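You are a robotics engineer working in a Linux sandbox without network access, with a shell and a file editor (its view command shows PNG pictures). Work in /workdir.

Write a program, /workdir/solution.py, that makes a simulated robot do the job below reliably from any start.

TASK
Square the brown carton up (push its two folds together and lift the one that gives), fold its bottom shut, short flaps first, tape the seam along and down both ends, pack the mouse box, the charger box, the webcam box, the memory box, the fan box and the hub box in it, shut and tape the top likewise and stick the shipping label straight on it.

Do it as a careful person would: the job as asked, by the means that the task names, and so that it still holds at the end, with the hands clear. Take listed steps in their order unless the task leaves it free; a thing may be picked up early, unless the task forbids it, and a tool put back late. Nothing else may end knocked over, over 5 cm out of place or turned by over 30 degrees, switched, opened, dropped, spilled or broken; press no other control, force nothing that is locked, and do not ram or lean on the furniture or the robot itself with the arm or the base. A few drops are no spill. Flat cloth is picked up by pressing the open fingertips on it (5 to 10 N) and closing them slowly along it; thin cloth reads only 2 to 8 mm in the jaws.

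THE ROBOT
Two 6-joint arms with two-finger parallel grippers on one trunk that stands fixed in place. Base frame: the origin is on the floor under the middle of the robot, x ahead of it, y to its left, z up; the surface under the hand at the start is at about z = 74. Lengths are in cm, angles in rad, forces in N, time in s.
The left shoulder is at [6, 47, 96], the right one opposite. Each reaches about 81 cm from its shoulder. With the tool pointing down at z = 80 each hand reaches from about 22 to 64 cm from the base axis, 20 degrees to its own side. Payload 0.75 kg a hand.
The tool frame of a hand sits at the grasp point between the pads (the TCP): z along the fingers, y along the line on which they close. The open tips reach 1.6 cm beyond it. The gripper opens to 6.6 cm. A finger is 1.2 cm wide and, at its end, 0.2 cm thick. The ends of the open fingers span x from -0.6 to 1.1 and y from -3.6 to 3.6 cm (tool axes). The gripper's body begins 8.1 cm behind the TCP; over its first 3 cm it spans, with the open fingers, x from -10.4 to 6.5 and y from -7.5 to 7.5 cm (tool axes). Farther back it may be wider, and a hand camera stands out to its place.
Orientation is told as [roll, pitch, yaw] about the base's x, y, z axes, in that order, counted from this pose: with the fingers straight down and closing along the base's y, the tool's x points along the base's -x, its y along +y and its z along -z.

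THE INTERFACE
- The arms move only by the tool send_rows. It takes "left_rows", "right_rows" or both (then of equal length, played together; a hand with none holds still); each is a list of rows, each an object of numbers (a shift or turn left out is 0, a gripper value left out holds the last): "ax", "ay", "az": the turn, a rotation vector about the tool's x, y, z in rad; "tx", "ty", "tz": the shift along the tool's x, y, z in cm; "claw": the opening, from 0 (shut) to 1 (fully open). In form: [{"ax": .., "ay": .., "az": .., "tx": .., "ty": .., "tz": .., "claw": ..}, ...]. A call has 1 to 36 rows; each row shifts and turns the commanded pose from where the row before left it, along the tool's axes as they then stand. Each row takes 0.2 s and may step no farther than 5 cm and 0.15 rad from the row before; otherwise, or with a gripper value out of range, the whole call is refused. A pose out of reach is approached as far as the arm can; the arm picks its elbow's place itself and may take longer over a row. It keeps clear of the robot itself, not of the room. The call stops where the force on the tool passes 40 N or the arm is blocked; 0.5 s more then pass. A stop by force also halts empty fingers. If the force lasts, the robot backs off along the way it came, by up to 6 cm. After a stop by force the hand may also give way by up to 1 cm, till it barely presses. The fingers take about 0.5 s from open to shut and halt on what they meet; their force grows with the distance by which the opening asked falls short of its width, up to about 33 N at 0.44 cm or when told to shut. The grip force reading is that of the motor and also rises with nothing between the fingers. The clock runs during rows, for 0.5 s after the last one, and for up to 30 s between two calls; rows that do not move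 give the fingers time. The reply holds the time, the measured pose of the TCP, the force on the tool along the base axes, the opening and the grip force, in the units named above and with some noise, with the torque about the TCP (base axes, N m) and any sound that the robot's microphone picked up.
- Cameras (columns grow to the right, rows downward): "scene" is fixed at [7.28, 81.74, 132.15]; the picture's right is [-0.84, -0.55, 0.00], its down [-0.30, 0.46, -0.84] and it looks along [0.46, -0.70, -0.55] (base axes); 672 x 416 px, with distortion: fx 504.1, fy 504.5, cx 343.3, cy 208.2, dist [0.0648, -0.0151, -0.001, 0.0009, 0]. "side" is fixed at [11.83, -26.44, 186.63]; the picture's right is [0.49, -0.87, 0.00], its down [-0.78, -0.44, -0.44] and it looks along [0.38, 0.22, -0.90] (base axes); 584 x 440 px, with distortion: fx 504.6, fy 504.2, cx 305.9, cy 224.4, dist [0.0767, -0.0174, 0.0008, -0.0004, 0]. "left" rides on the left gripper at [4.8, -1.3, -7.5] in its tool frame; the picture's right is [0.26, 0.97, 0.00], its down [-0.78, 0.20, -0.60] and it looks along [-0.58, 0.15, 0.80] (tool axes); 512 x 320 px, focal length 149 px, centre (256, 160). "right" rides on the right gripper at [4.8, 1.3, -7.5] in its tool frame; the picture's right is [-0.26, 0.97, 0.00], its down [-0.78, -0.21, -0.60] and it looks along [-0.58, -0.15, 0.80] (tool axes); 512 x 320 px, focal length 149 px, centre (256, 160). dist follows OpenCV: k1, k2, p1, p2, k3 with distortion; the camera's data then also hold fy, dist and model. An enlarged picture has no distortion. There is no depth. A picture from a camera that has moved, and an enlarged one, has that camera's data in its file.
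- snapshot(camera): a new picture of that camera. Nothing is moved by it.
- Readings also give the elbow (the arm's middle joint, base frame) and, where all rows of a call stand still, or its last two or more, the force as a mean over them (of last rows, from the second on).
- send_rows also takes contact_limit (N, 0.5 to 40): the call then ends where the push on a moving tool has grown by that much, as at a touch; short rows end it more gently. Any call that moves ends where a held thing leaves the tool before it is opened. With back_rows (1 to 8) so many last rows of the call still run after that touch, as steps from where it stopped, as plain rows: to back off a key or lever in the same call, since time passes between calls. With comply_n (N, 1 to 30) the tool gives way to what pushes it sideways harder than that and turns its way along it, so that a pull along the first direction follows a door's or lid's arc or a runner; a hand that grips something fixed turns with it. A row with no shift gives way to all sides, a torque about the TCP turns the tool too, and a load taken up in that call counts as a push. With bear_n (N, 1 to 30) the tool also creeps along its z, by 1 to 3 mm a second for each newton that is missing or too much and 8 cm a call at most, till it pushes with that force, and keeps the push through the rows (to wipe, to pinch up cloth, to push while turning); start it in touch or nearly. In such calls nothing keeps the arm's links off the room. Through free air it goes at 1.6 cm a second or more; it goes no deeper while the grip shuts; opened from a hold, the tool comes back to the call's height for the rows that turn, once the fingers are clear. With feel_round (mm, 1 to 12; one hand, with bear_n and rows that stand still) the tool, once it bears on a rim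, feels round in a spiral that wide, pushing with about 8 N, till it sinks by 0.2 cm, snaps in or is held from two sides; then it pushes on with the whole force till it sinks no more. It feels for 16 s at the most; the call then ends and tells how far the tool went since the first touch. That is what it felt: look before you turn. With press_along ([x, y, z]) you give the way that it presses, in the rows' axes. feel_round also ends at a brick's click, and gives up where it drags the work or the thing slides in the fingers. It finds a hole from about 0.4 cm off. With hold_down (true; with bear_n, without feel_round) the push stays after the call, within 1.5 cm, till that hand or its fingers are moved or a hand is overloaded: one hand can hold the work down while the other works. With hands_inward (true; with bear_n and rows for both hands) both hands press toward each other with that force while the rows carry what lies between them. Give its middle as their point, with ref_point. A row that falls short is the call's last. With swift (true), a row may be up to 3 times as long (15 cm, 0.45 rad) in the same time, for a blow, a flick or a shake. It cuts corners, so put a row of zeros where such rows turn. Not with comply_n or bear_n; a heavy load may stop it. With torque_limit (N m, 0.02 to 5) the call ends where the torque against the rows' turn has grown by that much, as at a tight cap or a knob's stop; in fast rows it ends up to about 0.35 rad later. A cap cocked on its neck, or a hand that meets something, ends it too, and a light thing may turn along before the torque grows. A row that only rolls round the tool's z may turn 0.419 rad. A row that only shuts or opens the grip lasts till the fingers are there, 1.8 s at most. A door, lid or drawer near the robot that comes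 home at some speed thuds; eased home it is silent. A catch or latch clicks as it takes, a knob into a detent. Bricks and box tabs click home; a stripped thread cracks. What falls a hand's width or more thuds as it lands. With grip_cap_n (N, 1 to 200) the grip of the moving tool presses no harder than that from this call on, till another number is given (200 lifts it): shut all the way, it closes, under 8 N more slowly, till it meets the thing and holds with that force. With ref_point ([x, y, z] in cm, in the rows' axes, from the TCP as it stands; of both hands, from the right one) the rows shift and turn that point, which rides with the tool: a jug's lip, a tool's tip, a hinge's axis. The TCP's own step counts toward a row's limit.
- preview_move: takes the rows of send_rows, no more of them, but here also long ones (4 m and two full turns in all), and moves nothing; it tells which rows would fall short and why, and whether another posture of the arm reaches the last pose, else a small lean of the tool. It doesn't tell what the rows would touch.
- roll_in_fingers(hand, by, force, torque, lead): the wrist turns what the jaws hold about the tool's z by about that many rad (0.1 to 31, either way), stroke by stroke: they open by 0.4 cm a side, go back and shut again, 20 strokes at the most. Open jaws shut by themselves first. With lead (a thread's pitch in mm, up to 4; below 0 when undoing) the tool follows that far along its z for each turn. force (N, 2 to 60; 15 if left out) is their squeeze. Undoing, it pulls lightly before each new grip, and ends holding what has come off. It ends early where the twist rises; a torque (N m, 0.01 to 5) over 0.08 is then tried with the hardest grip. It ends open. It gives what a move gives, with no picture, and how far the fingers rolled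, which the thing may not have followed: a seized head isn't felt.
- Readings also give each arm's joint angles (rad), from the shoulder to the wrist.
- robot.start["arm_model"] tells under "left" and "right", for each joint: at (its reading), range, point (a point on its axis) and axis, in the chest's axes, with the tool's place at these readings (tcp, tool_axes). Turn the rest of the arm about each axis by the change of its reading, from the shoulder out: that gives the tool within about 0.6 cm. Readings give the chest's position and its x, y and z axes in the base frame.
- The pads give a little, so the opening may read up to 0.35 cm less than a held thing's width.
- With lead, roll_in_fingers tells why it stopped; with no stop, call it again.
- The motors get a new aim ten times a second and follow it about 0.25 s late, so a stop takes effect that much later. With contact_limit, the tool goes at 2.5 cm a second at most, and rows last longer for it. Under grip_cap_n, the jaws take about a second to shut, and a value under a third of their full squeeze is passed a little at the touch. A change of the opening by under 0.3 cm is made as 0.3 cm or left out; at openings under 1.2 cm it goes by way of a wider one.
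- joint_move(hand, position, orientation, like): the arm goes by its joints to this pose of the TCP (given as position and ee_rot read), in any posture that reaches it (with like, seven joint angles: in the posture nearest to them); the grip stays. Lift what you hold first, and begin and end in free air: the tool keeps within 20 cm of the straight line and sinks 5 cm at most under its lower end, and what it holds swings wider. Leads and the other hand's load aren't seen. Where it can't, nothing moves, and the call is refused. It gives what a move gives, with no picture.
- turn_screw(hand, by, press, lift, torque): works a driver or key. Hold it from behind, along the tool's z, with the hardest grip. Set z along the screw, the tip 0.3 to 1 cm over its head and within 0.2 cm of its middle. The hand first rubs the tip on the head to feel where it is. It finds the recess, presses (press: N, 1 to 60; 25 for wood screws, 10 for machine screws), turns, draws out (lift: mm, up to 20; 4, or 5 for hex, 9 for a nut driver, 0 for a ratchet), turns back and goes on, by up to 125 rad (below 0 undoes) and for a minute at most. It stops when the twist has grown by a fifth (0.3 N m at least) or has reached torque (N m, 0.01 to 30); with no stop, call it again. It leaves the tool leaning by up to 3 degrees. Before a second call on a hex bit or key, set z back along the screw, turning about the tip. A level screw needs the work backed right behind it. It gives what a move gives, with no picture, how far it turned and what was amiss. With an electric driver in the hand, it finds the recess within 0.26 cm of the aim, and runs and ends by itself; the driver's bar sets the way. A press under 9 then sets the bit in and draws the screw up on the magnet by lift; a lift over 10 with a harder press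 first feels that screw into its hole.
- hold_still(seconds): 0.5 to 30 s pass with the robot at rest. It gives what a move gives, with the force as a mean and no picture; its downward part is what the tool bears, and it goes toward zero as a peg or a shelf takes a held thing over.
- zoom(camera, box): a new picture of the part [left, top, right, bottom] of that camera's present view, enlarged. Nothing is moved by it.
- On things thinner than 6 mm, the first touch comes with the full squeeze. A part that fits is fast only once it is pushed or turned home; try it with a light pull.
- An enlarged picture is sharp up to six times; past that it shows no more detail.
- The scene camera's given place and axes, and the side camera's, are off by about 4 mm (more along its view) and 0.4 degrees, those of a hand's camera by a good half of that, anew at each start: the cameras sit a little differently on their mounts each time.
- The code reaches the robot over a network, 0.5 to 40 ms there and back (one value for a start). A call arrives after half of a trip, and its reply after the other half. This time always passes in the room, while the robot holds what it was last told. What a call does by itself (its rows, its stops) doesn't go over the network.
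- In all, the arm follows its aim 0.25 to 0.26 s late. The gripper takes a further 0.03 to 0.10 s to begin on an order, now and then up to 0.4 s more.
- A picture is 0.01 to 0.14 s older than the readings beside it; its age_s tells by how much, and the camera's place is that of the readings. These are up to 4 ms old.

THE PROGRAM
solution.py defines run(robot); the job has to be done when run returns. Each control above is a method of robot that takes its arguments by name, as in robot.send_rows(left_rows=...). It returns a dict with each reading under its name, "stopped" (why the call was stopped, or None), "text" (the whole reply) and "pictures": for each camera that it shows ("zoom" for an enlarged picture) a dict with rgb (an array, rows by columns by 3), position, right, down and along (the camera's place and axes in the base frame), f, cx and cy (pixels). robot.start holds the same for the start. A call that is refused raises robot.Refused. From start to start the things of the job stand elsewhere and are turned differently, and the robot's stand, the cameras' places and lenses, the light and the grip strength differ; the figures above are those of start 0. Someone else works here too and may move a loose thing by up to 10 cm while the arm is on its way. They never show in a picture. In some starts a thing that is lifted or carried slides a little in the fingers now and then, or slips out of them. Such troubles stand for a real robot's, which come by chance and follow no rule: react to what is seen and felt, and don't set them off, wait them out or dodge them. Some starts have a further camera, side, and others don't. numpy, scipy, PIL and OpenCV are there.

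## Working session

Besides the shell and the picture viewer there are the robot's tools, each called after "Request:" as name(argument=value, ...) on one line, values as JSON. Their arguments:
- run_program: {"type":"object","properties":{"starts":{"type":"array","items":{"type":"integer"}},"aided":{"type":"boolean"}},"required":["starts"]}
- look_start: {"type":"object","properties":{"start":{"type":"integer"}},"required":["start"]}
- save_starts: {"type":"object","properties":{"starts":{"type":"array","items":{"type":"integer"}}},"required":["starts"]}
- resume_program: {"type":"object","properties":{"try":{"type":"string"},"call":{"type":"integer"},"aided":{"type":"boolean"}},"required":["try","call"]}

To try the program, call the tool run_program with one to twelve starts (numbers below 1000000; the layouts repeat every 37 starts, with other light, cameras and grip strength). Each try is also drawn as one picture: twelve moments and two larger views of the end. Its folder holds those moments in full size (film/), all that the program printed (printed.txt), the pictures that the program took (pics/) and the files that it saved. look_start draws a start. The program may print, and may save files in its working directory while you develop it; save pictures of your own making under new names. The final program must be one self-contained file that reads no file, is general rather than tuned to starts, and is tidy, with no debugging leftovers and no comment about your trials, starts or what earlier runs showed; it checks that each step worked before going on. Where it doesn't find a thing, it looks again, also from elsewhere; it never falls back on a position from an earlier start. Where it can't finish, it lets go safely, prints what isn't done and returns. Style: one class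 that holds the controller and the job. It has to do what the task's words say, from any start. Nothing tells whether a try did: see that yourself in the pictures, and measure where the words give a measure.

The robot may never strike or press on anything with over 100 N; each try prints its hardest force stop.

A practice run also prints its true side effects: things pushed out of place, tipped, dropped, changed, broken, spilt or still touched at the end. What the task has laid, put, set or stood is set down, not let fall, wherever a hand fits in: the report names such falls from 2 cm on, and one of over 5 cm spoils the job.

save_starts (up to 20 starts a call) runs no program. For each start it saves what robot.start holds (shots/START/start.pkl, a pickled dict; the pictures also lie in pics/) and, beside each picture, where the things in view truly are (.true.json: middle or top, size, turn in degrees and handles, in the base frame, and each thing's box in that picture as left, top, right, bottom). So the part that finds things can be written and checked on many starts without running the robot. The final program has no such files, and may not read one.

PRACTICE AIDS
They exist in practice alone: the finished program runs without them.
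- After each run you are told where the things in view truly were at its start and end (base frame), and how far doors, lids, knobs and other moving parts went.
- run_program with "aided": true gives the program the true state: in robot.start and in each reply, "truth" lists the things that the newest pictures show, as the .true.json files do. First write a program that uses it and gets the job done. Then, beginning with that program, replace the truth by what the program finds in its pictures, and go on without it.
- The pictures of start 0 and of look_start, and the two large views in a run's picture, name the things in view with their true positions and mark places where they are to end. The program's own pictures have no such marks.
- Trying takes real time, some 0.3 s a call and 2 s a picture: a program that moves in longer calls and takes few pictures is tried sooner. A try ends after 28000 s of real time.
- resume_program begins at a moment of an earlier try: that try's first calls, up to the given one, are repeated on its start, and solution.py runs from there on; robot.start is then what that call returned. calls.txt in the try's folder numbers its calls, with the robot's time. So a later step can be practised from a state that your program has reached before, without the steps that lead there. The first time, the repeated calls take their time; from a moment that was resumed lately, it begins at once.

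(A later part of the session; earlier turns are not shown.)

```bash
cd /workdir && for s in 25 26 28 31; do echo == $s; grep -E 'break_open' runs/092_start$s/log.txt | grep -vE 'travel|settle' | cut -c1-215 | head -$([ $s = 25 ] && echo 16 || echo 5); done; grep -A12 'def at_fold' p/d_poses.py;  grep -A10 'def under_wall' p/d_poses.py; sed -n '/STEP 9/,/RECOVER/p' runs/092_start31/log.txt | cut -c1-200 | head
```

```text
== 25
   146 spot carton lying [47.73 -0.94 74.  ] yaw -126.7 [88.  0.  0.  0.  0.] q0.70 c0.66 moved 0.1 | err [ 0.03  0.16 -0.2 ] -0.7 bab=0 bat=0 baw=178 frb=0 frt=0 leb=0 let=0 lew=2 rib=-0 | hover:1172 drag_carton:14
    . 147 t219 l [45.6  2.9 78.2] lag[-0.2 -0.3 -0. ] F[ 2. -2.  1.] w3.04 r [ 34.6 -18.5  78.2] lag[-0.   0.1 -0. ] F[2. 1. 2.] w3.00 drag_carton:1475 break_open:1485 square_up:1522
    . 148 t221 l [45.8  2.9 76.9] lag[ 0.  -0.3  0.9] F[-2.  3. 18.] w3.04 r [ 34.5 -18.3  76.9] lag[-0.   0.3  0.9] F[-6. -6. 23.] w3.14 drag_carton:1476 break_open:1485 square_up:1522
    . 149 t226 l [41.6 11.9 77. ] lag[0.9 0.  1. ] F[ 6. -1.  8.] w3.08 r [ 40.4 -12.   76.8] lag[-0.1  0.7  0.8] F[-7. -4. 11.] w2.98 drag_carton:1477 break_open:1485 square_up:1522
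    . 150 t228 l [40.8 11.9 81.4] lag[ 0.1  0.  -0.3] F[-1.  1. -4.] w3.04 r [ 40.4 -12.9  81.6] lag[-0.  -0.2 -0.1] F[-1. -2. -4.] w3.00 drag_carton:1478 break_open:1485 square_up:1522
   154 spot carton lying [44.98  9.04 74.  ] yaw -101.6 [88.  0.  0.  0.  0.] q0.76 c0.68 moved 0.7 | err [-0.02  0.14 -0.2 ] -0.6 bab=0 bat=0 baw=178 frb=0 leb=0 lew=2 rib=0 | drag_carton:1480 break_open:1485 squar
   160 spot carton lying [45.14  9.03 74.  ] yaw -101.3 [88.  0.  0.  0.  0.] q0.75 c0.64 moved 0.2 | err [ 0.14  0.13 -0.2 ] -0.3 bab=0 bat=0 baw=178 leb=0 let=0 lew=2 rib=0 riw=2 | hover:1172 break_open:1486 squar
    . 161 t241 l [47.8 21.8 76.6] lag[ 0.1 -0.   0.1] F[-1.  0.  2.] w6.60 r [ 39.6 -19.8  76.5] lag[ 0.2 -0.1  0.1] F[-4. -3.  4.] w6.60 break_open:1488 square_up:1522
    . 163 t243 l [47.7 21.3 75.8] lag[0. 0. 0.] F[-1. -1.  0.] w6.60 r [ 39.7 -19.3  76. ] lag[0. 0. 0.] F[-1. -1.  5.] w6.60 break_open:1490 square_up:1522
ERROR 2 163 RuntimeError('the arm stopped short (stopped in row 7 (right hand): the force on the tool passed its limit at 40 N (the readings are from after the stop); the commanded pose is now the measured one)') ['
   181 spot carton lying [45.13  8.99 74.  ] yaw -101.4 [88.  2.  0. -2.  2.] q0.74 c0.66 moved 0.1 | err [ 0.13  0.09 -0.2 ] -0.4 bab=0 bat=0 baw=178 frb=0 frt=0 leb=0 let=0 lew=2 rib=0 rit=0 riw=2 | hover:1172 bre
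    . 182 t279 l [47.6 21.8 76.5] lag[-0.1  0.1 -0. ] F[1. 0. 2.] w6.60 r [ 39.4 -19.9  76.6] lag[ 0.1 -0.1  0.2] F[-4. -1.  3.] w6.60 break_open:1488 square_up:1522
    . 184 t282 l [47.7 21.5 75.9] lag[0. 0. 0.] F[-2.  3.  6.] w6.60 r [ 39.7 -19.2  76. ] lag[0. 0. 0.] F[ 0. -0.  1.] w6.60 break_open:1490 square_up:1522
ERROR 2 184 RuntimeError('the arm stopped short (stopped in row 7 (right hand): the force on the tool passed its limit at 40 N (the readings are from after the stop); the commanded pose is now the measured one)') ['
   202 spot carton lying [45.1  9.  74. ] yaw -101.4 [87.  1.  1. -0.  0.] q0.75 c0.67 moved 0.0 | err [ 0.1  0.1 -0.2] -0.4 bab=0 bat=0 baw=178 frb=0 frt=0 leb=0 let=0 lew=2 rib=0 rit=0 riw=2 | hover:1172 break_ope
    . 203 t317 l [47.4 21.8 76.5] lag[-0.3 -0.  -0. ] F[ 2. -1.  1.] w6.60 r [ 39.4 -19.9  76.4] lag[ 0.1 -0.1  0. ] F[-4. -2.  3.] w6.60 break_open:1488 square_up:1522
== 26
   152 spot carton lying [48.25  7.95 74.  ] yaw -90.0 [88.  0.  0.  0.  0.] q0.75 c0.77 moved 0.0 | err [ 0.25 -0.05 -0.2 ] 0.0 bat=0 baw=178 frb=0 frt=0 leb=0 let=0 lew=2 rib=-0 | hover:1172 drag_carton:1474 break
    . 153 t226 l [48.3  8.1 78. ] lag[ 0.1  0.1 -0.2] F[ 2. -2.  2.] w2.96 r [ 48.3 -13.9  78.3] lag[0.  0.2 0.1] F[1. 1. 3.] w3.00 drag_carton:1475 break_open:1485 square_up:1522
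    . 154 t227 l [48.3  8.  76.7] lag[0.1 0.  0.7] F[-7.  6. 12.] w2.89 r [ 48.3 -13.9  76.7] lag[0.1 0.2 0.7] F[-6. -6. 12.] w2.95 drag_carton:1476 break_open:1485 square_up:1522
    . 155 t231 l [44.9 11.5 76.8] lag[ 0.6 -0.1  0.8] F[ 8. -4.  3.] w2.96 r [ 41.1 -10.1  76.6] lag[0.6 0.1 0.6] F[7. 5. 2.] w3.00 drag_carton:1477 break_open:1485 square_up:1522
    . 156 t233 l [44.3 11.6 81.5] lag[ 0.   0.  -0.2] F[-0.  0. -3.] w2.96 r [ 40.4 -10.2  81.3] lag[-0.1 -0.1 -0.4] F[-1. -1. -4.] w3.00 drag_carton:1478 break_open:1485 square_up:1522
== 28
   170 spot carton lying [47.59  9.08 74.  ] yaw -97.5 [88.  0.  0.  0.  0.] q0.75 c0.59 moved 0.1 | err [ 0.29  0.28 -0.2 ] 0.5 bat=0 baw=178 frb=0 frt=0 leb=0 let=0 lew=2 | hover:1172 drag_carton:1474 break_open:1
    . 171 t248 l [47.4  9.  78.3] lag[-0.2 -0.   0.1] F[ 2. -2.  3.] w3.00 drag_carton:1475 break_open:1485 square_up:1522
    . 172 t249 l [47.5  9.  76.8] lag[-0.1 -0.1  0.8] F[-5.  5. 10.] w2.94 drag_carton:1476 break_open:1485 square_up:1522
    . 173 t252 l [44.7 15.2 76.8] lag[ 0.4 -0.2  0.8] F[ 8. -5.  2.] w3.00 drag_carton:1477 break_open:1485 square_up:1522
    . 174 t255 l [44.1 15.3 81.5] lag[-0.2 -0.1 -0.2] F[ 0. -0. -3.] w3.00 drag_carton:1478 break_open:1485 square_up:1522
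== 31
   147 spot carton lying [38.97  2.24 74.  ] yaw -82.7 [88.  0.  0.  0.  0.] q0.70 c0.72 moved 0.2 | err [ 0.27  0.14 -0.2 ] 0.3 bat=0 baw=178 frb=0 frt=0 leb=0 let=0 lew=2 | hover:1172 drag_carton:1474 break_open:1
    . 148 t213 l [39.   2.1 78.4] lag[-0.  -0.1  0.2] F[ 1. -2.  2.] w3.02 r [ 41.8 -19.5  78.3] lag[0.  0.1 0.1] F[2. 0. 2.] w2.99 drag_carton:1475 break_open:1485 square_up:1522
    . 149 t214 l [39.   2.1 76.8] lag[ 0.  -0.1  0.8] F[-1.  1. 17.] w2.88 r [ 41.8 -19.4  76.7] lag[0.  0.1 0.7] F[-4. -4. 16.] w3.02 drag_carton:1476 break_open:1485 square_up:1522
    . 150 t218 l [44.4  8.7 76.9] lag[ 0.1 -0.3  0.9] F[-9.  8.  9.] w2.99 r [ 40.9 -12.6  76.8] lag[0.4 0.1 0.8] F[5. 2. 4.] w3.02 drag_carton:1477 break_open:1485 square_up:1522
    . 151 t220 l [44.4  9.2 81.3] lag[ 0.1  0.2 -0.4] F[ 0.  1. -4.] w3.02 r [ 40.3 -12.6  81.4] lag[-0.1  0.1 -0.3] F[-1. -1. -4.] w2.99 drag_carton:1478 break_open:1485 square_up:1522
def at_fold(side, along, height, lean):
    """Open fingers at a fold of the flat carton, leaning away from it."""
    return fingertips(vec(along, 0, height), mix(-UP, side * AHEAD, lean), -side * AHEAD)


def under_wall(angle, radius=13., push=0.):
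    """Open fingers behind the wall that rises from the flat carton."""
    along, _, height = radius * mix(AHEAD, UP, np.radians(angle))
    return at_fold(-1, HALF_LENGTH - push + along, CARD + height, min(1.1, .55 + .35 * np.radians(angle)))


def pinning(height, back=0.):
    """Shut fingers that hold the lying carton down by its lowest flap."""
def under_wall(angle, radius=13., push=0.):
    """Open fingers behind the wall that rises from the flat carton."""
    along, _, height = radius * mix(AHEAD, UP, np.radians(angle))
    return at_fold(-1, HALF_LENGTH - push + along, CARD + height, min(1.1, .55 + .35 * np.radians(angle)))


def pinning(height, back=0.):
    """Shut fingers that hold the lying carton down by its lowest flap."""
    way = mix(ACROSS, AHEAD, .4)
    return fingertips(vec(-2, -12.1, height) - back * way, mix(-UP, way, .87), -UP)

STEP 9 pack the fan box  call 420 t 671 real 570
    . 422 t680 l [39.7 51.3 83.7] lag[-0. -0. -0.] F[-0.  0.  3.] w6.59 travel:1063 approach:1074 hover:1171
   425 spot fan fan [38.48 51.2  75.2 ] yaw -0.3 q0.96 c0.78 moved 0.1 | err [-0.02  0.2   0.  ] 0.7 tilt 0 | hover:1172 close_in:1180 take_box:1331
ERROR 9 425 RuntimeError('a pose is out of reach') ['pack:1398', 'take_box:1331', 'close_in:1181', 'move:991']
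RECOVER 425
STEP 9 pack the fan box  call 434 t 696 real 581
    . 435 t700 l [38.4 52.5 83.8] lag[-0.1 -0.   0.1] F[1. 0. 4.] w6.59 travel:1063 approach:1074 hover:1171
   438 spot fan fan [38.49 51.24 75.2 ] yaw 89.6 q0.98 c0.83 moved 0.0 | err [-0.01  0.24  0.  ] 0.6 tilt 0 | hover:1172 close_in:1180 take_box:1331
    . 439 t701 l [38.5 52.6 79.8] lag[0.  0.1 0.1] F[1. 1. 2.] w6.59 close_in:1181 take_box:1331 pack:1398
   442 spot fan fan [38.5  51.23 75.2 ] yaw 89.7 q0.98 c0.79 moved 0.0 | err [0.   0.23 0.  ] 0.7 tilt 0 | close_in:1183 take_box:1331 pack:1398
```

```bash
cd /workdir && grep -E '^(161|162|163|182|183|184|203|204|205|206) right' runs/092_start25/joints.txt | cut -c1-170; grep -E 'break_open:14(88|90|92|94)' runs/092_start25/log.txt | tail -5 | cut -c1-200;  for s in 24 26 28 31 32 34 35 14 27; do echo -n "$s "; grep -E 'break_open:1490' runs/092_start$s/log.txt | cut -c1-150; done; sed -n '160,166p' runs/092_start25/calls.txt | cut -c1-300; grep -n '' solution.py | sed -n '1488,1492p'
```

```text
161 right move 0.0 0.48624 0.52068 2.08102 1.21288 0.44753 -2.00495 0.48000 0.52200 2.07300 1.19700 0.45600 -1.99300 -1.00000 1.00000 -1.00000 1.00000 -1.00000 -1.00000 0
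162 right settle 0.0 0.48624 0.52068 2.08102 1.21288 0.44753 -2.00495 0.48900 0.52400 2.07500 1.20600 0.44300 -1.99700 1.00000 -1.00000 1.00000 1.00000 -1.00000 -1.00000 
163 right move 0.0 0.49200 0.54100 2.06300 1.23200 0.44300 -2.02600 0.49200 0.54100 2.06300 1.23200 0.44300 -2.02600 1.00000 1.00000 -1.00000 -1.00000 -1.00000 1.00000 0.
182 right move 0.0 0.48670 0.51916 2.08449 1.21780 0.44568 -2.00815 0.48200 0.51300 2.08700 1.21600 0.44900 -2.00900 -1.00000 1.00000 -1.00000 1.00000 -1.00000 -1.00000 0
183 right settle 0.0 0.48670 0.51916 2.08449 1.21780 0.44568 -2.00815 0.49000 0.52200 2.08400 1.22300 0.44000 -2.01100 1.00000 1.00000 -1.00000 1.00000 -1.00000 -1.00000 
184 right move 0.0 0.49600 0.53900 2.06500 1.23600 0.43600 -2.02100 0.49600 0.53900 2.06500 1.23600 0.43600 -2.02100 1.00000 1.00000 -1.00000 -1.00000 -1.00000 1.00000 0.
203 right move 0.0 0.48723 0.51898 2.08492 1.21833 0.44553 -2.00862 0.48200 0.51800 2.08400 1.21100 0.45000 -2.00400 -1.00000 1.00000 -1.00000 1.00000 -1.00000 -1.00000 0
205 right move 0.0 0.53731 0.56729 2.01797 1.20330 0.42776 -1.94502 0.52900 0.56000 2.01900 1.20100 0.42400 -1.94400 1.00000 1.00000 -1.00000 -1.00000 -1.00000 1.00000 0.
206 right move 0.0 0.54940 0.48005 2.00680 1.25577 0.49179 -1.94099 0.51300 0.49000 2.01800 1.21500 0.49000 -1.95000 -1.00000 -1.00000 1.00000 1.00000 1.00000 -1.00000 0.
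ERROR 2 184 RuntimeError('the arm stopped short (stopped in row 7 (right hand): the force on the tool passed its limit at 40 N (the readings are from after the stop); the commanded pose is now the mea
    . 203 t317 l [47.4 21.8 76.5] lag[-0.3 -0.  -0. ] F[ 2. -1.  1.] w6.60 r [ 39.4 -19.9  76.4] lag[ 0.1 -0.1  0. ] F[-4. -2.  3.] w6.60 break_open:1488 square_up:1522
    . 205 t321 l [48.  21.4 76. ] lag[0.6 0.8 0.1] F[-7. 12.  8.] w6.60 r [ 40.2 -17.7  75.9] lag[ 0.4 -0.3  0.3] F[ -7. -11.  10.] w6.60 break_open:1490 square_up:1522
    . 206 t324 r [ 40.7 -16.9  79.4] lag[ 0.4 -1.8 -1. ] F[  1. -20.   0.] w6.60 break_open:1492 square_up:1522
    . 207 t329 l [48.1 22.  76.9] lag[ 0.6  1.2 -0.3] F[3. 6. 0.] w6.60 r [42.9 -5.2 90.9] lag[0.7 0.1 2.1] F[-4. -7. 14.] w6.60 break_open:1494 square_up:1522
24     . 124 t204 l [48.1 28.8 76. ] lag[0.5 0.8 0.1] F[-5. 11. 10.] w6.59 r [ 40.1 -10.3  75.9] lag[ 0.2 -0.4  0.2] F[ -7. -15.  11.] w6.59 break_open:1
26     . 169 t249 l [47.2 23.5 75.8] lag[ 0.4  0.7 -0.1] F[-4.  9.  9.] w6.60 r [ 40.2 -15.8  75.8] lag[ 0.6 -0.6  0.2] F[ -6. -15.  10.] w6.60 break_ope
28     . 200 t284 l [47.  27.3 75.9] lag[0.3 0.6 0. ] F[-6.  9.  9.] w6.59 r [ 40.7 -12.   75.9] lag[ 0.7 -0.7  0.2] F[ -6. -18.  13.] w6.59 break_open:1
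31     . 166 t238 l [47.4 20.8 75.8] lag[ 0.4  0.5 -0. ] F[-7.  9.  6.] w6.59 r [ 40.3 -18.3  75.9] lag[ 0.5 -0.6  0.2] F[ -6. -13.   9.] w6.59 break_ope
32     . 164 t252 l [47.1 28.5 75.9] lag[0.4 0.8 0. ] F[-7. 13. 14.] w6.60 r [ 39.9 -10.6  75.9] lag[ 0.1 -0.2  0.3] F[ -7. -12.  13.] w6.60 break_open:1
34     . 167 t232 l [47.6 30.5 75.8] lag[ 0.2  0.9 -0. ] F[-5.  8.  8.] w6.60 r [40.4 -8.7 75.9] lag[ 0.4 -0.3  0.2] F[ -7. -13.  10.] w6.60 break_open:1
35     . 168 t249 l [46.9 27.2 75.8] lag[ 0.2  0.5 -0.1] F[-7. 11.  8.] w6.59 r [ 40.5 -12.1  75.9] lag[ 0.4 -0.6  0.2] F[ -6. -17.  11.] w6.59 break_ope
14     . 140 t219 l [47.9 21.7 75.8] lag[ 0.5  0.6 -0.1] F[-6. 10.  7.] w6.60 r [ 40.4 -17.4  75.8] lag[ 0.6 -0.5  0.1] F[ -6. -14.  10.] w6.60 break_ope
27     . 249 t384 l [47.3 27.6 75.8] lag[ 0.5  1.  -0.1] F[-4. 11.  9.] w6.59 r [ 40.5 -11.8  75.9] lag[ 0.4 -0.3  0.2] F[ -6. -14.  11.] w6.55 break_ope
160 238.3 s zoom
161 240.6 s send_rows
162 241.6 s send_rows
163 243.4 s send_rows
164 244.7 s send_rows
165 246.2 s send_rows
166 248.4 s send_rows
1488:        self.move({LEFT: [at_fold(1, -12.5, 1, .35)], RIGHT: [at_fold(-1, 28.5, 1, .55)]}, 8, frame)
1489:        self.settle(*HANDS)
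1490:        self.move({LEFT: [at_fold(1, -12.3, .3, .35), at_fold(1, -11.2, .35, .35)],
1491:                   RIGHT: [at_fold(-1, 28.3, .2, .55), at_fold(-1, 26.1, .3, .55)]}, 2, frame)
1492:        self.move({RIGHT: [at_fold(-1, 25.2, 1.8, .55), at_fold(-1, 24.4, 3.6, .6), under_wall(18, 15.5, 2.2)]}, 2, frame)
```

```bash
cd /workdir && grep -l 'left the tool' runs/0[789]*/log.txt | while read f; do echo "== $f"; grep -m1 -A2 'left the tool' $f | cut -c1-220; done; sed -n 1,80p p/b_things.py
```

```text
== runs/086_start2/log.txt
  STOPPED 280 stopped in row 2 (right hand): the held thing left the tool; the commanded pose is now the measured one
    . 280 t466 r [ 51.3  -5.5 107.3] lag[0. 0. 0.] F[ 1. -0. -1.] w0.00 T0.02 h-4.2 settle:942 tape_end:1720 tape_seam:1766
ERROR 5 280 RuntimeError('the arm stopped short (stopped in row 2 (right hand): the held thing left the tool; the commanded pose is now the measured one)') ['tape_seam:1766', 'tape_end:1720', 'settle:942']
== runs/086_start30/log.txt
  STOPPED 107 stopped in row 1 (left hand): the held thing left the tool; the commanded pose is now the measured one
    . 107 t172 l [33.6 36.2 84.4] lag[0. 0. 0.] F[-0.  0. -1.] w0.00 travel:1034 approach:1043 set_box_down:1308
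ERROR 1 107 RuntimeError('the arm stopped short (stopped in row 1 (left hand): the held thing left the tool; the commanded pose is now the measured one)') ['make_room:1332', 'move_box:1324', 'set_box_down:1308', 'approac
== runs/088_start17/log.txt
  STOPPED 96 stopped in row 1 (left hand): the held thing left the tool; the commanded pose is now the measured one
    . 96 t159 l [59.  19.9 83.3] lag[0. 0. 0.] F[-9.  4. -1.] w0.00 travel:1051 approach:1062 set_box_down:1337
ERROR 1 96 RuntimeError('the arm stopped short (stopped in row 1 (left hand): the held thing left the tool; the commanded pose is now the measured one)') ['make_room:1361', 'move_box:1353', 'set_box_down:1337', 'approach
== runs/088_start22/log.txt
  STOPPED 450 stopped in row 3 (left hand): the held thing left the tool; the commanded pose is now the measured one
    . 450 t716 l [55.2 49.6 83.9] lag[0. 0. 0.] F[-5.  0. -1.] w0.00 take_box:1325 pack:1378
ERROR 8 450 RuntimeError('the arm stopped short (stopped in row 3 (left hand): the held thing left the tool; the commanded pose is now the measured one)') ['pack:1378', 'take_box:1325', 'move:980']
== runs/092_start24/log.txt
  STOPPED 645 stopped in row 3 (left hand): the held thing left the tool; the commanded pose is now the measured one
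    . 645 t1050 l [42.8 52.3 83.9] lag[0. 0. 0.] F[2. 0. 0.] w0.00 take_box:1345 pack:1398
ERROR 8 645 RuntimeError('the arm stopped short (stopped in row 3 (left hand): the held thing left the tool; the commanded pose is now the measured one)') ['pack:1398', 'take_box:1345', 'move:992']
# ---------------------------------------------------------------- the things
# A thing has a kind, a pose and, if it is the carton, the angles of its shear and of its upper
# flaps (far, near, left, right: 0 is upright, a quarter turn is shut).

BOXES = {'hub': vec(7.4, 3.6, 2.4), 'fan': vec(5.5, 5.5, 2.4), 'memory': vec(8, 4.2, 2),
         'webcam': vec(7, 5, 4.6), 'mouse': vec(9.6, 5.6, 3.8), 'charger': vec(9, 4.8, 3.4)}
HALF_LENGTH, HALF_WIDTH, CARD, FLAP = 11., 8., .3, 8.1
SHORT_HINGE, LONG_HINGE, LID = 4.7, 5.1, 5.35
SQUARE = np.pi / 2
LABEL = vec(11.4, 7.6, .02)
ROLL, ROLLER = vec(3.6, .85, 0), vec(14.15, -5.05, 0)
REST_HEIGHT = {'lying': 0., 'tube': 13.1, 'crate': 5.2, 'gun': 2.9, 'feeder': 7.5}


def thing(kind, place, yaw=0., angles=(), axes=None):
    return SimpleNamespace(kind=kind, pose=(vec(*place), turn(UP * yaw) if axes is None else axes), angles=vec(*angles))


def carton_solids(angles, lower):
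    """Walls and flaps round the carton's middle: x along the long walls, z along the tube."""
    across = mix(ACROSS, AHEAD, angles[0])
    walls = ((HALF_LENGTH * AHEAD, across, HALF_WIDTH, SHORT_HINGE), (-HALF_LENGTH * AHEAD, -across, HALF_WIDTH, SHORT_HINGE),
             (HALF_WIDTH * across, -AHEAD, HALF_LENGTH, LONG_HINGE), (-HALF_WIDTH * across, AHEAD, HALF_LENGTH, LONG_HINGE))
    solids = []
    for (middle, along, half, hinge), upper in zip(walls, angles[1:]):
        out = np.cross(along, UP)
        solids.append(block((0, -half, -hinge), (CARD, half, hinge), (middle, axes_from(UP, out))))
        for up, angle in ((UP, upper), (-UP, lower)):
            pose = middle + CARD / 2 * out + hinge * up, axes_from(mix(up, -out, angle), mix(out, up, angle))
            solids.append(block((-CARD / 2, .2 - half, 0), (CARD / 2, half - .2, FLAP), pose))
    return np.array(solids)


def lying_middle(shear):
    """The pose of the tube in the axes of the wall that it lies on."""
    return HALF_WIDTH * mix(UP, AHEAD, shear) + (CARD + .05) * UP, turn(AHEAD * SQUARE)


def drum(middle, radius, half):
    return [block((-.96 * radius, -.27 * radius, -half), (.96 * radius, .27 * radius, half), (middle, turn(UP * angle)))
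            for angle in np.arange(6) * np.pi / 6]


def shape(kind, angles):
    """A thing's solids and edges in its own axes, and those of the solids that have its colour."""
    if kind == 'gun':
        handle = np.array([block((-15.3, -2.65, -1.55), (-2.6, -.75, 1.55))])
        painted = np.vstack([handle, drum(ROLL, 5.4, 2.4)])
        rings = (ROLL + 2.4 * UP, 5.4), (ROLL - 2.4 * UP, 5.4), (ROLL + 2.45 * UP, 3.8), (ROLLER + 2.7 * UP, 1.1, 8)
        edges = np.vstack([box_edges(handle)] + [ring_edges(*ring) for ring in rings])
        return np.vstack([painted, drum(ROLLER, 1.2, 2.7)[::2]]), edges, painted
    if kind == 'feeder':
        solids = np.array([block(-LABEL / 2, LABEL / 2), block((-2.4, -5.95, -7.5), (8.4, 5.95, -.2))])
        return solids, box_edges(solids), solids[:1]
    if kind == 'label':
        solids = np.array([block(-LABEL / 2, LABEL / 2)])
    elif kind in BOXES:
        solids = np.array([block(-BOXES[kind] / 2, BOXES[kind] / 2)])
    else:
        solids = carton_solids(angles, SQUARE if kind == 'crate' else 0)
    if kind == 'lying':
        solids = placed(solids, lying_middle(angles[0]))
    return solids, box_edges(solids, 2.5 if len(solids) == 1 else 4), solids


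def solids_of(item):
    return placed(shape(item.kind, item.angles)[0], item.pose)


def nudged(item, by):
    """The thing shifted and turned along its own axes, with its angles changed."""
    place, axes = compose(item.pose, (by[:3], turn(by[3:6])))
    return thing(item.kind, place, angles=item.angles + by[6:], axes=axes)
```

```bash
cd /workdir && grep -B14 -A22 'left the tool' runs/086_start2/log.txt | cut -c1-200; ls runs/086_start2 | tr '\n' ' ' | cut -c1-1500; cat runs/086_start2/report.txt 2>/dev/null | head
```

```text
    . 257 t440 l [35.8 -5.3 93.1] lag[ 0.3 -0.6  2. ] F[-2.  2. 14.] w0.00 r [35.5 -9.4 94.2] lag[ 0.1  0.1 -0.2] F[-0.  0. -4.] w0.00 close_long_flaps:1551 tape_seam:1761
    . 258 t441 r [ 35.6 -21.3 101.1] lag[ 0.2  0.2 -0.3] F[ 5.  3. -1.] w0.00 close_long_flaps:1552 tape_seam:1761
   261 spot carton tube [37.33 -5.06 87.1 ] yaw -1.3 [ 0. 90. 90. 88. 90.] q0.90 c0.57 moved 0.3 | err [0.31 0.29 0.  ] -0.3 bab=88 bat=-1 baw=90 frb=90 frt=3 leb=90 lew=90 rib=90 riw=90 | close_long_
    . 262 t446 r [ 41.1 -21.5  85.9] lag[0.4 0.2 0. ] F[-5. -3.  1.] w4.60 travel:1034 approach:1043 hover:1125
   265 spot gun gun [ 45.64 -20.45  76.9 ] yaw -4.8 q0.97 c0.33 moved 0.0 | err [0.44 0.35 0.  ] 0.2 tilt 0 | hover:1126 close_in:1134 grip_gun:1646
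    . 266 t447 r [ 40.8 -21.7  81.8] lag[ 0.1  0.1 -0.1] F[2. 0. 3.] w4.60 close_in:1135 grip_gun:1646 take_gun:1675
   269 spot gun gun [ 45.65 -20.47  76.9 ] yaw -4.8 q0.99 c0.32 moved 0.0 | err [0.45 0.33 0.  ] 0.2 tilt 0 | close_in:1137 grip_gun:1646 take_gun:1675
    . 270 t449 r [ 40.8 -21.7  76.9] lag[ 0.1  0.  -0. ] F[2. 1. 2.] w4.60 grip_gun:1649 take_gun:1675 tape_seam:1762
    . 271 t450 r [ 40.8 -21.7  76.8] lag[ 0.1  0.1 -0.1] F[ 1. -1. 10.] w2.18 grip:914 grip_gun:1651 take_gun:1675
    . 272 t459 r [ 46.9 -24.5 117.2] lag[ 0.2  0.1 -0.3] F[ 8. -0. -4.] w2.18 T0.13 h5.6 take_gun:1676 tape_seam:1762
    . 273 t462 r [ 50.7  -5.4 114.8] lag[-0.1 -0.1  0.1] F[-9. -4. -5.] w2.18 T0.15 h3.1 roll:1703 tape_seam:1763
   276 gauge gun slid [-0.01  0.25 -0.2 ] [ 0.8  0.5 -0. ] w 2.18 | err [ 0.19  0.32 -0.16] -3.1 tilt 91 | gauge_gun:1687 tape_seam:1764
   278 spot carton tube [37.36 -5.09 87.1 ] yaw -1.2 [ 0. 90. 90. 88. 90.] q0.93 c0.63 moved 0.0 | err [0.35 0.27 0.  ] -0.2 bab=88 baw=90 frb=90 leb=90 lew=90 rib=90 riw=90 | tape_seam:1765
    . 279 t464 r [ 51.2  -5.6 108. ] lag[ 0.1 -0.1  0.5] F[ 0.  1. -2.] w2.18 T0.09 h-3.6 roll:1703 tape_end:1719 tape_seam:1766
  STOPPED 280 stopped in row 2 (right hand): the held thing left the tool; the commanded pose is now the measured one
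    . 280 t466 r [ 51.3  -5.5 107.3] lag[0. 0. 0.] F[ 1. -0. -1.] w0.00 T0.02 h-4.2 settle:942 tape_end:1720 tape_seam:1766
ERROR 5 280 RuntimeError('the arm stopped short (stopped in row 2 (right hand): the held thing left the tool; the commanded pose is now the measured one)') ['tape_seam:1766', 'tape_end:1720', 'settle:
RECOVER 280
    . 281 t467 l [35.8 -5.6 94.1] lag[ 0.4 -0.9  3. ] F[-1. -0.  5.] w1.91 grip:914 release:922 recover:1874
    . 282 t469 l [35.9 -0.9 99.4] lag[ 0.5 -0.3  2.6] F[ 4. -4. -2.] w1.99 back_off:1862 recover:1875 recover:2007
    . 283 t471 l [ 35.7   3.7 104.8] lag[0.3 0.  2.3] F[ 6. -5. -0.] w1.99 back_off:1862 recover:1876 recover:2007
    . 284 t472 r [ 51.3  -5.4 107.3] lag[-0.1  0.1  0. ] F[ 3.  1. -1.] w1.99 grip:914 release:922 recover:1874
    . 285 t474 r [ 51.1 -10.5 111.5] lag[-0.2 -0.   1.2] F[ 8.  4. -1.] w1.99 back_off:1862 recover:1875 recover:2007
    . 286 t475 r [ 51.  -15.7 114.5] lag[-0.3 -0.2  1.1] F[ 7.  3. -0.] w1.99 back_off:1862 recover:1876 recover:2007
    . 287 t479 l [ 27.7  54.4 106.6] lag[-0.7 -0.2 -0.1] F[5. 2. 1.] w1.99 travel:1034 park:1047 recover:1877
    . 288 t483 r [ 28.8 -54.3 106.9] lag[-0.4 -0.2  0.2] F[ 5. -2.  2.] w1.99 travel:1034 park:1047 recover:1877
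   291 spot carton tube [37.42 -2.64 87.1 ] yaw -2.1 [ 0. 88. 85. 51. 54.] q0.93 c0.67 moved 2.5 | err [0.31 0.32 0.  ] -0.1 bab=52 baw=90 frb=53 leb=88 lew=90 rib=87 riw=90 | recover:1879 recover:200
   293 MISS gun gun [ 57.19  -3.78 103.01] yaw -6.3 q0.60 c0.44 moved 3.7 |  | recover:1879 recover:2007 <genexpr>:1894
   295 MISS gun gun [ 67.02  -6.71 102.78] yaw -19.3 q0.70 c0.25 moved 13.2 |  | recover:1879 recover:2007 <genexpr>:1894
    . 304 t499 l [ 48.9  35.7 102.8] lag[-0.  -0.   1.4] F[1. 1. 2.] w1.99 travel:1034 look_around:1080 recover:1879
    . 308 t511 l [ 31.3  32.  103.5] lag[ 0.1 -0.2  1.1] F[ 3. -4. -0.] w1.99 travel:1034 look_around:1080 recover:1879
    . 311 t516 l [ 45.8   2.4 109.1] lag[0.3 0.3 3.4] F[-4. 11. -4.] w1.99 travel:1034 look_around:1080 recover:1879
    . 314 t523 l [44.1 34.8 96. ] lag[ 0.1 -0.3  1.3] F[ 6.  0. -0.] w1.99 travel:1034 look_around:1080 recover:1879
    . 317 t528 l [ 28.   54.7 106.6] lag[-0.4  0.1 -0.1] F[5. 1. 2.] w1.99 travel:1034 park:1047 look_around:1083
    . 320 t534 r [ 50.1 -38.3 102.4] lag[-0.  -0.1  0.1] F[-1. -1.  2.] w1.99 travel:1034 look_around:1080 recover:1879
    . 324 t546 r [ 30.3 -33.1 100.8] lag[-0.  -0.1 -0.1] F[4. 5. 1.] w1.99 travel:1034 look_around:1080 recover:1879
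    . 327 t552 r [ 44.8 -34.8  95.6] lag[-0.  -0.2  0.2] F[-6.  1. -0.] w1.99 travel:1034 look_around:1080 recover:1879
    . 330 t557 r [ 29.2 -54.2 106.5] lag[ 0.  -0.2 -0.1] F[ 5. -0.  0.] w1.99 travel:1034 park:1047 look_around:1083
   330 MISS gun gun [  9.95  42.62 103.22] yaw -56.2 q0.69 c0.08 moved 65.1 | err [-60.75  51.32  21.22] 151.8 tilt 90 | recover:1879 recover:2007 <genexpr>:1894
calls.txt e280.pkl e330.pkl e379.pkl e428.pkl f0056_webcam.jpg f0056_webcam.pkl f0061_webcam.jpg f0061_webcam.pkl f0072_webcam.jpg f0072_webcam.pkl f0076_mouse.jpg f0076_mouse.pkl f0080_mouse.jpg f0080_mouse.pkl f0091_mouse.jpg f0091_mouse.pkl f0095_hub.jpg f0095_hub.pkl f0099_hub.jpg f0099_hub.pkl f0109_hub.jpg f0109_hub.pkl f0113_memory.jpg f0113_memory.pkl f0117_memory.jpg f0117_memory.pkl f0128_memory.jpg f0128_memory.pkl f0134_carton.jpg f0134_carton.pkl f0142_carton.jpg f0142_carton.pkl f0148_carton.jpg f0148_carton.pkl f0152_carton.jpg f0152_carton.pkl f0165_carton.jpg f0165_carton.pkl f0169_carton.jpg f0169_carton.pkl f0180_carton.jpg f0180_carton.pkl f0185_carton.jpg f0185_carton.pkl f0198_carton.jpg f0198_carton.pkl f0202_carton.jpg f0202_carton.pkl f0216_carton.jpg f0216_carton.pkl f0223_carton.jpg f0223_carton.pkl f0236_carton.jpg f0236_carton.pkl f0244_carton.jpg f0244_carton.pkl f0250_carton.jpg f0250_carton.pkl f0261_carton.jpg f0261_carton.pkl f0265_gun.jpg f0265_gun.pkl f0269_gun.jpg f0269_gun.pkl f0276_held.jpg f0276_held.pkl f0278_carton.jpg f0278_carton.pkl f0291_carton.jpg f0291_carton.pkl f0293_gun.jpg f0293_gun.pkl f0295_gun.jpg f0295_gun.pkl f0330_gun.pkl f0340_carton.jpg f0340_carton.pkl f0342_gun.jpg f0342_gun.pkl f0344_gun.jpg f0344_gun.pkl f0379_gun.pkl f0389_carton.jpg f0389_carton.pkl f0391_gun.jpg f0391_gun.pkl f0393_gun.jpg f0393_gun.pkl f0428_gun.pkl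 film film.png joints.txt log.txt pics printed.txt s0.pkl s1.pkl s2.pkl s3.pkl s4.pkl s5.pkl so
```

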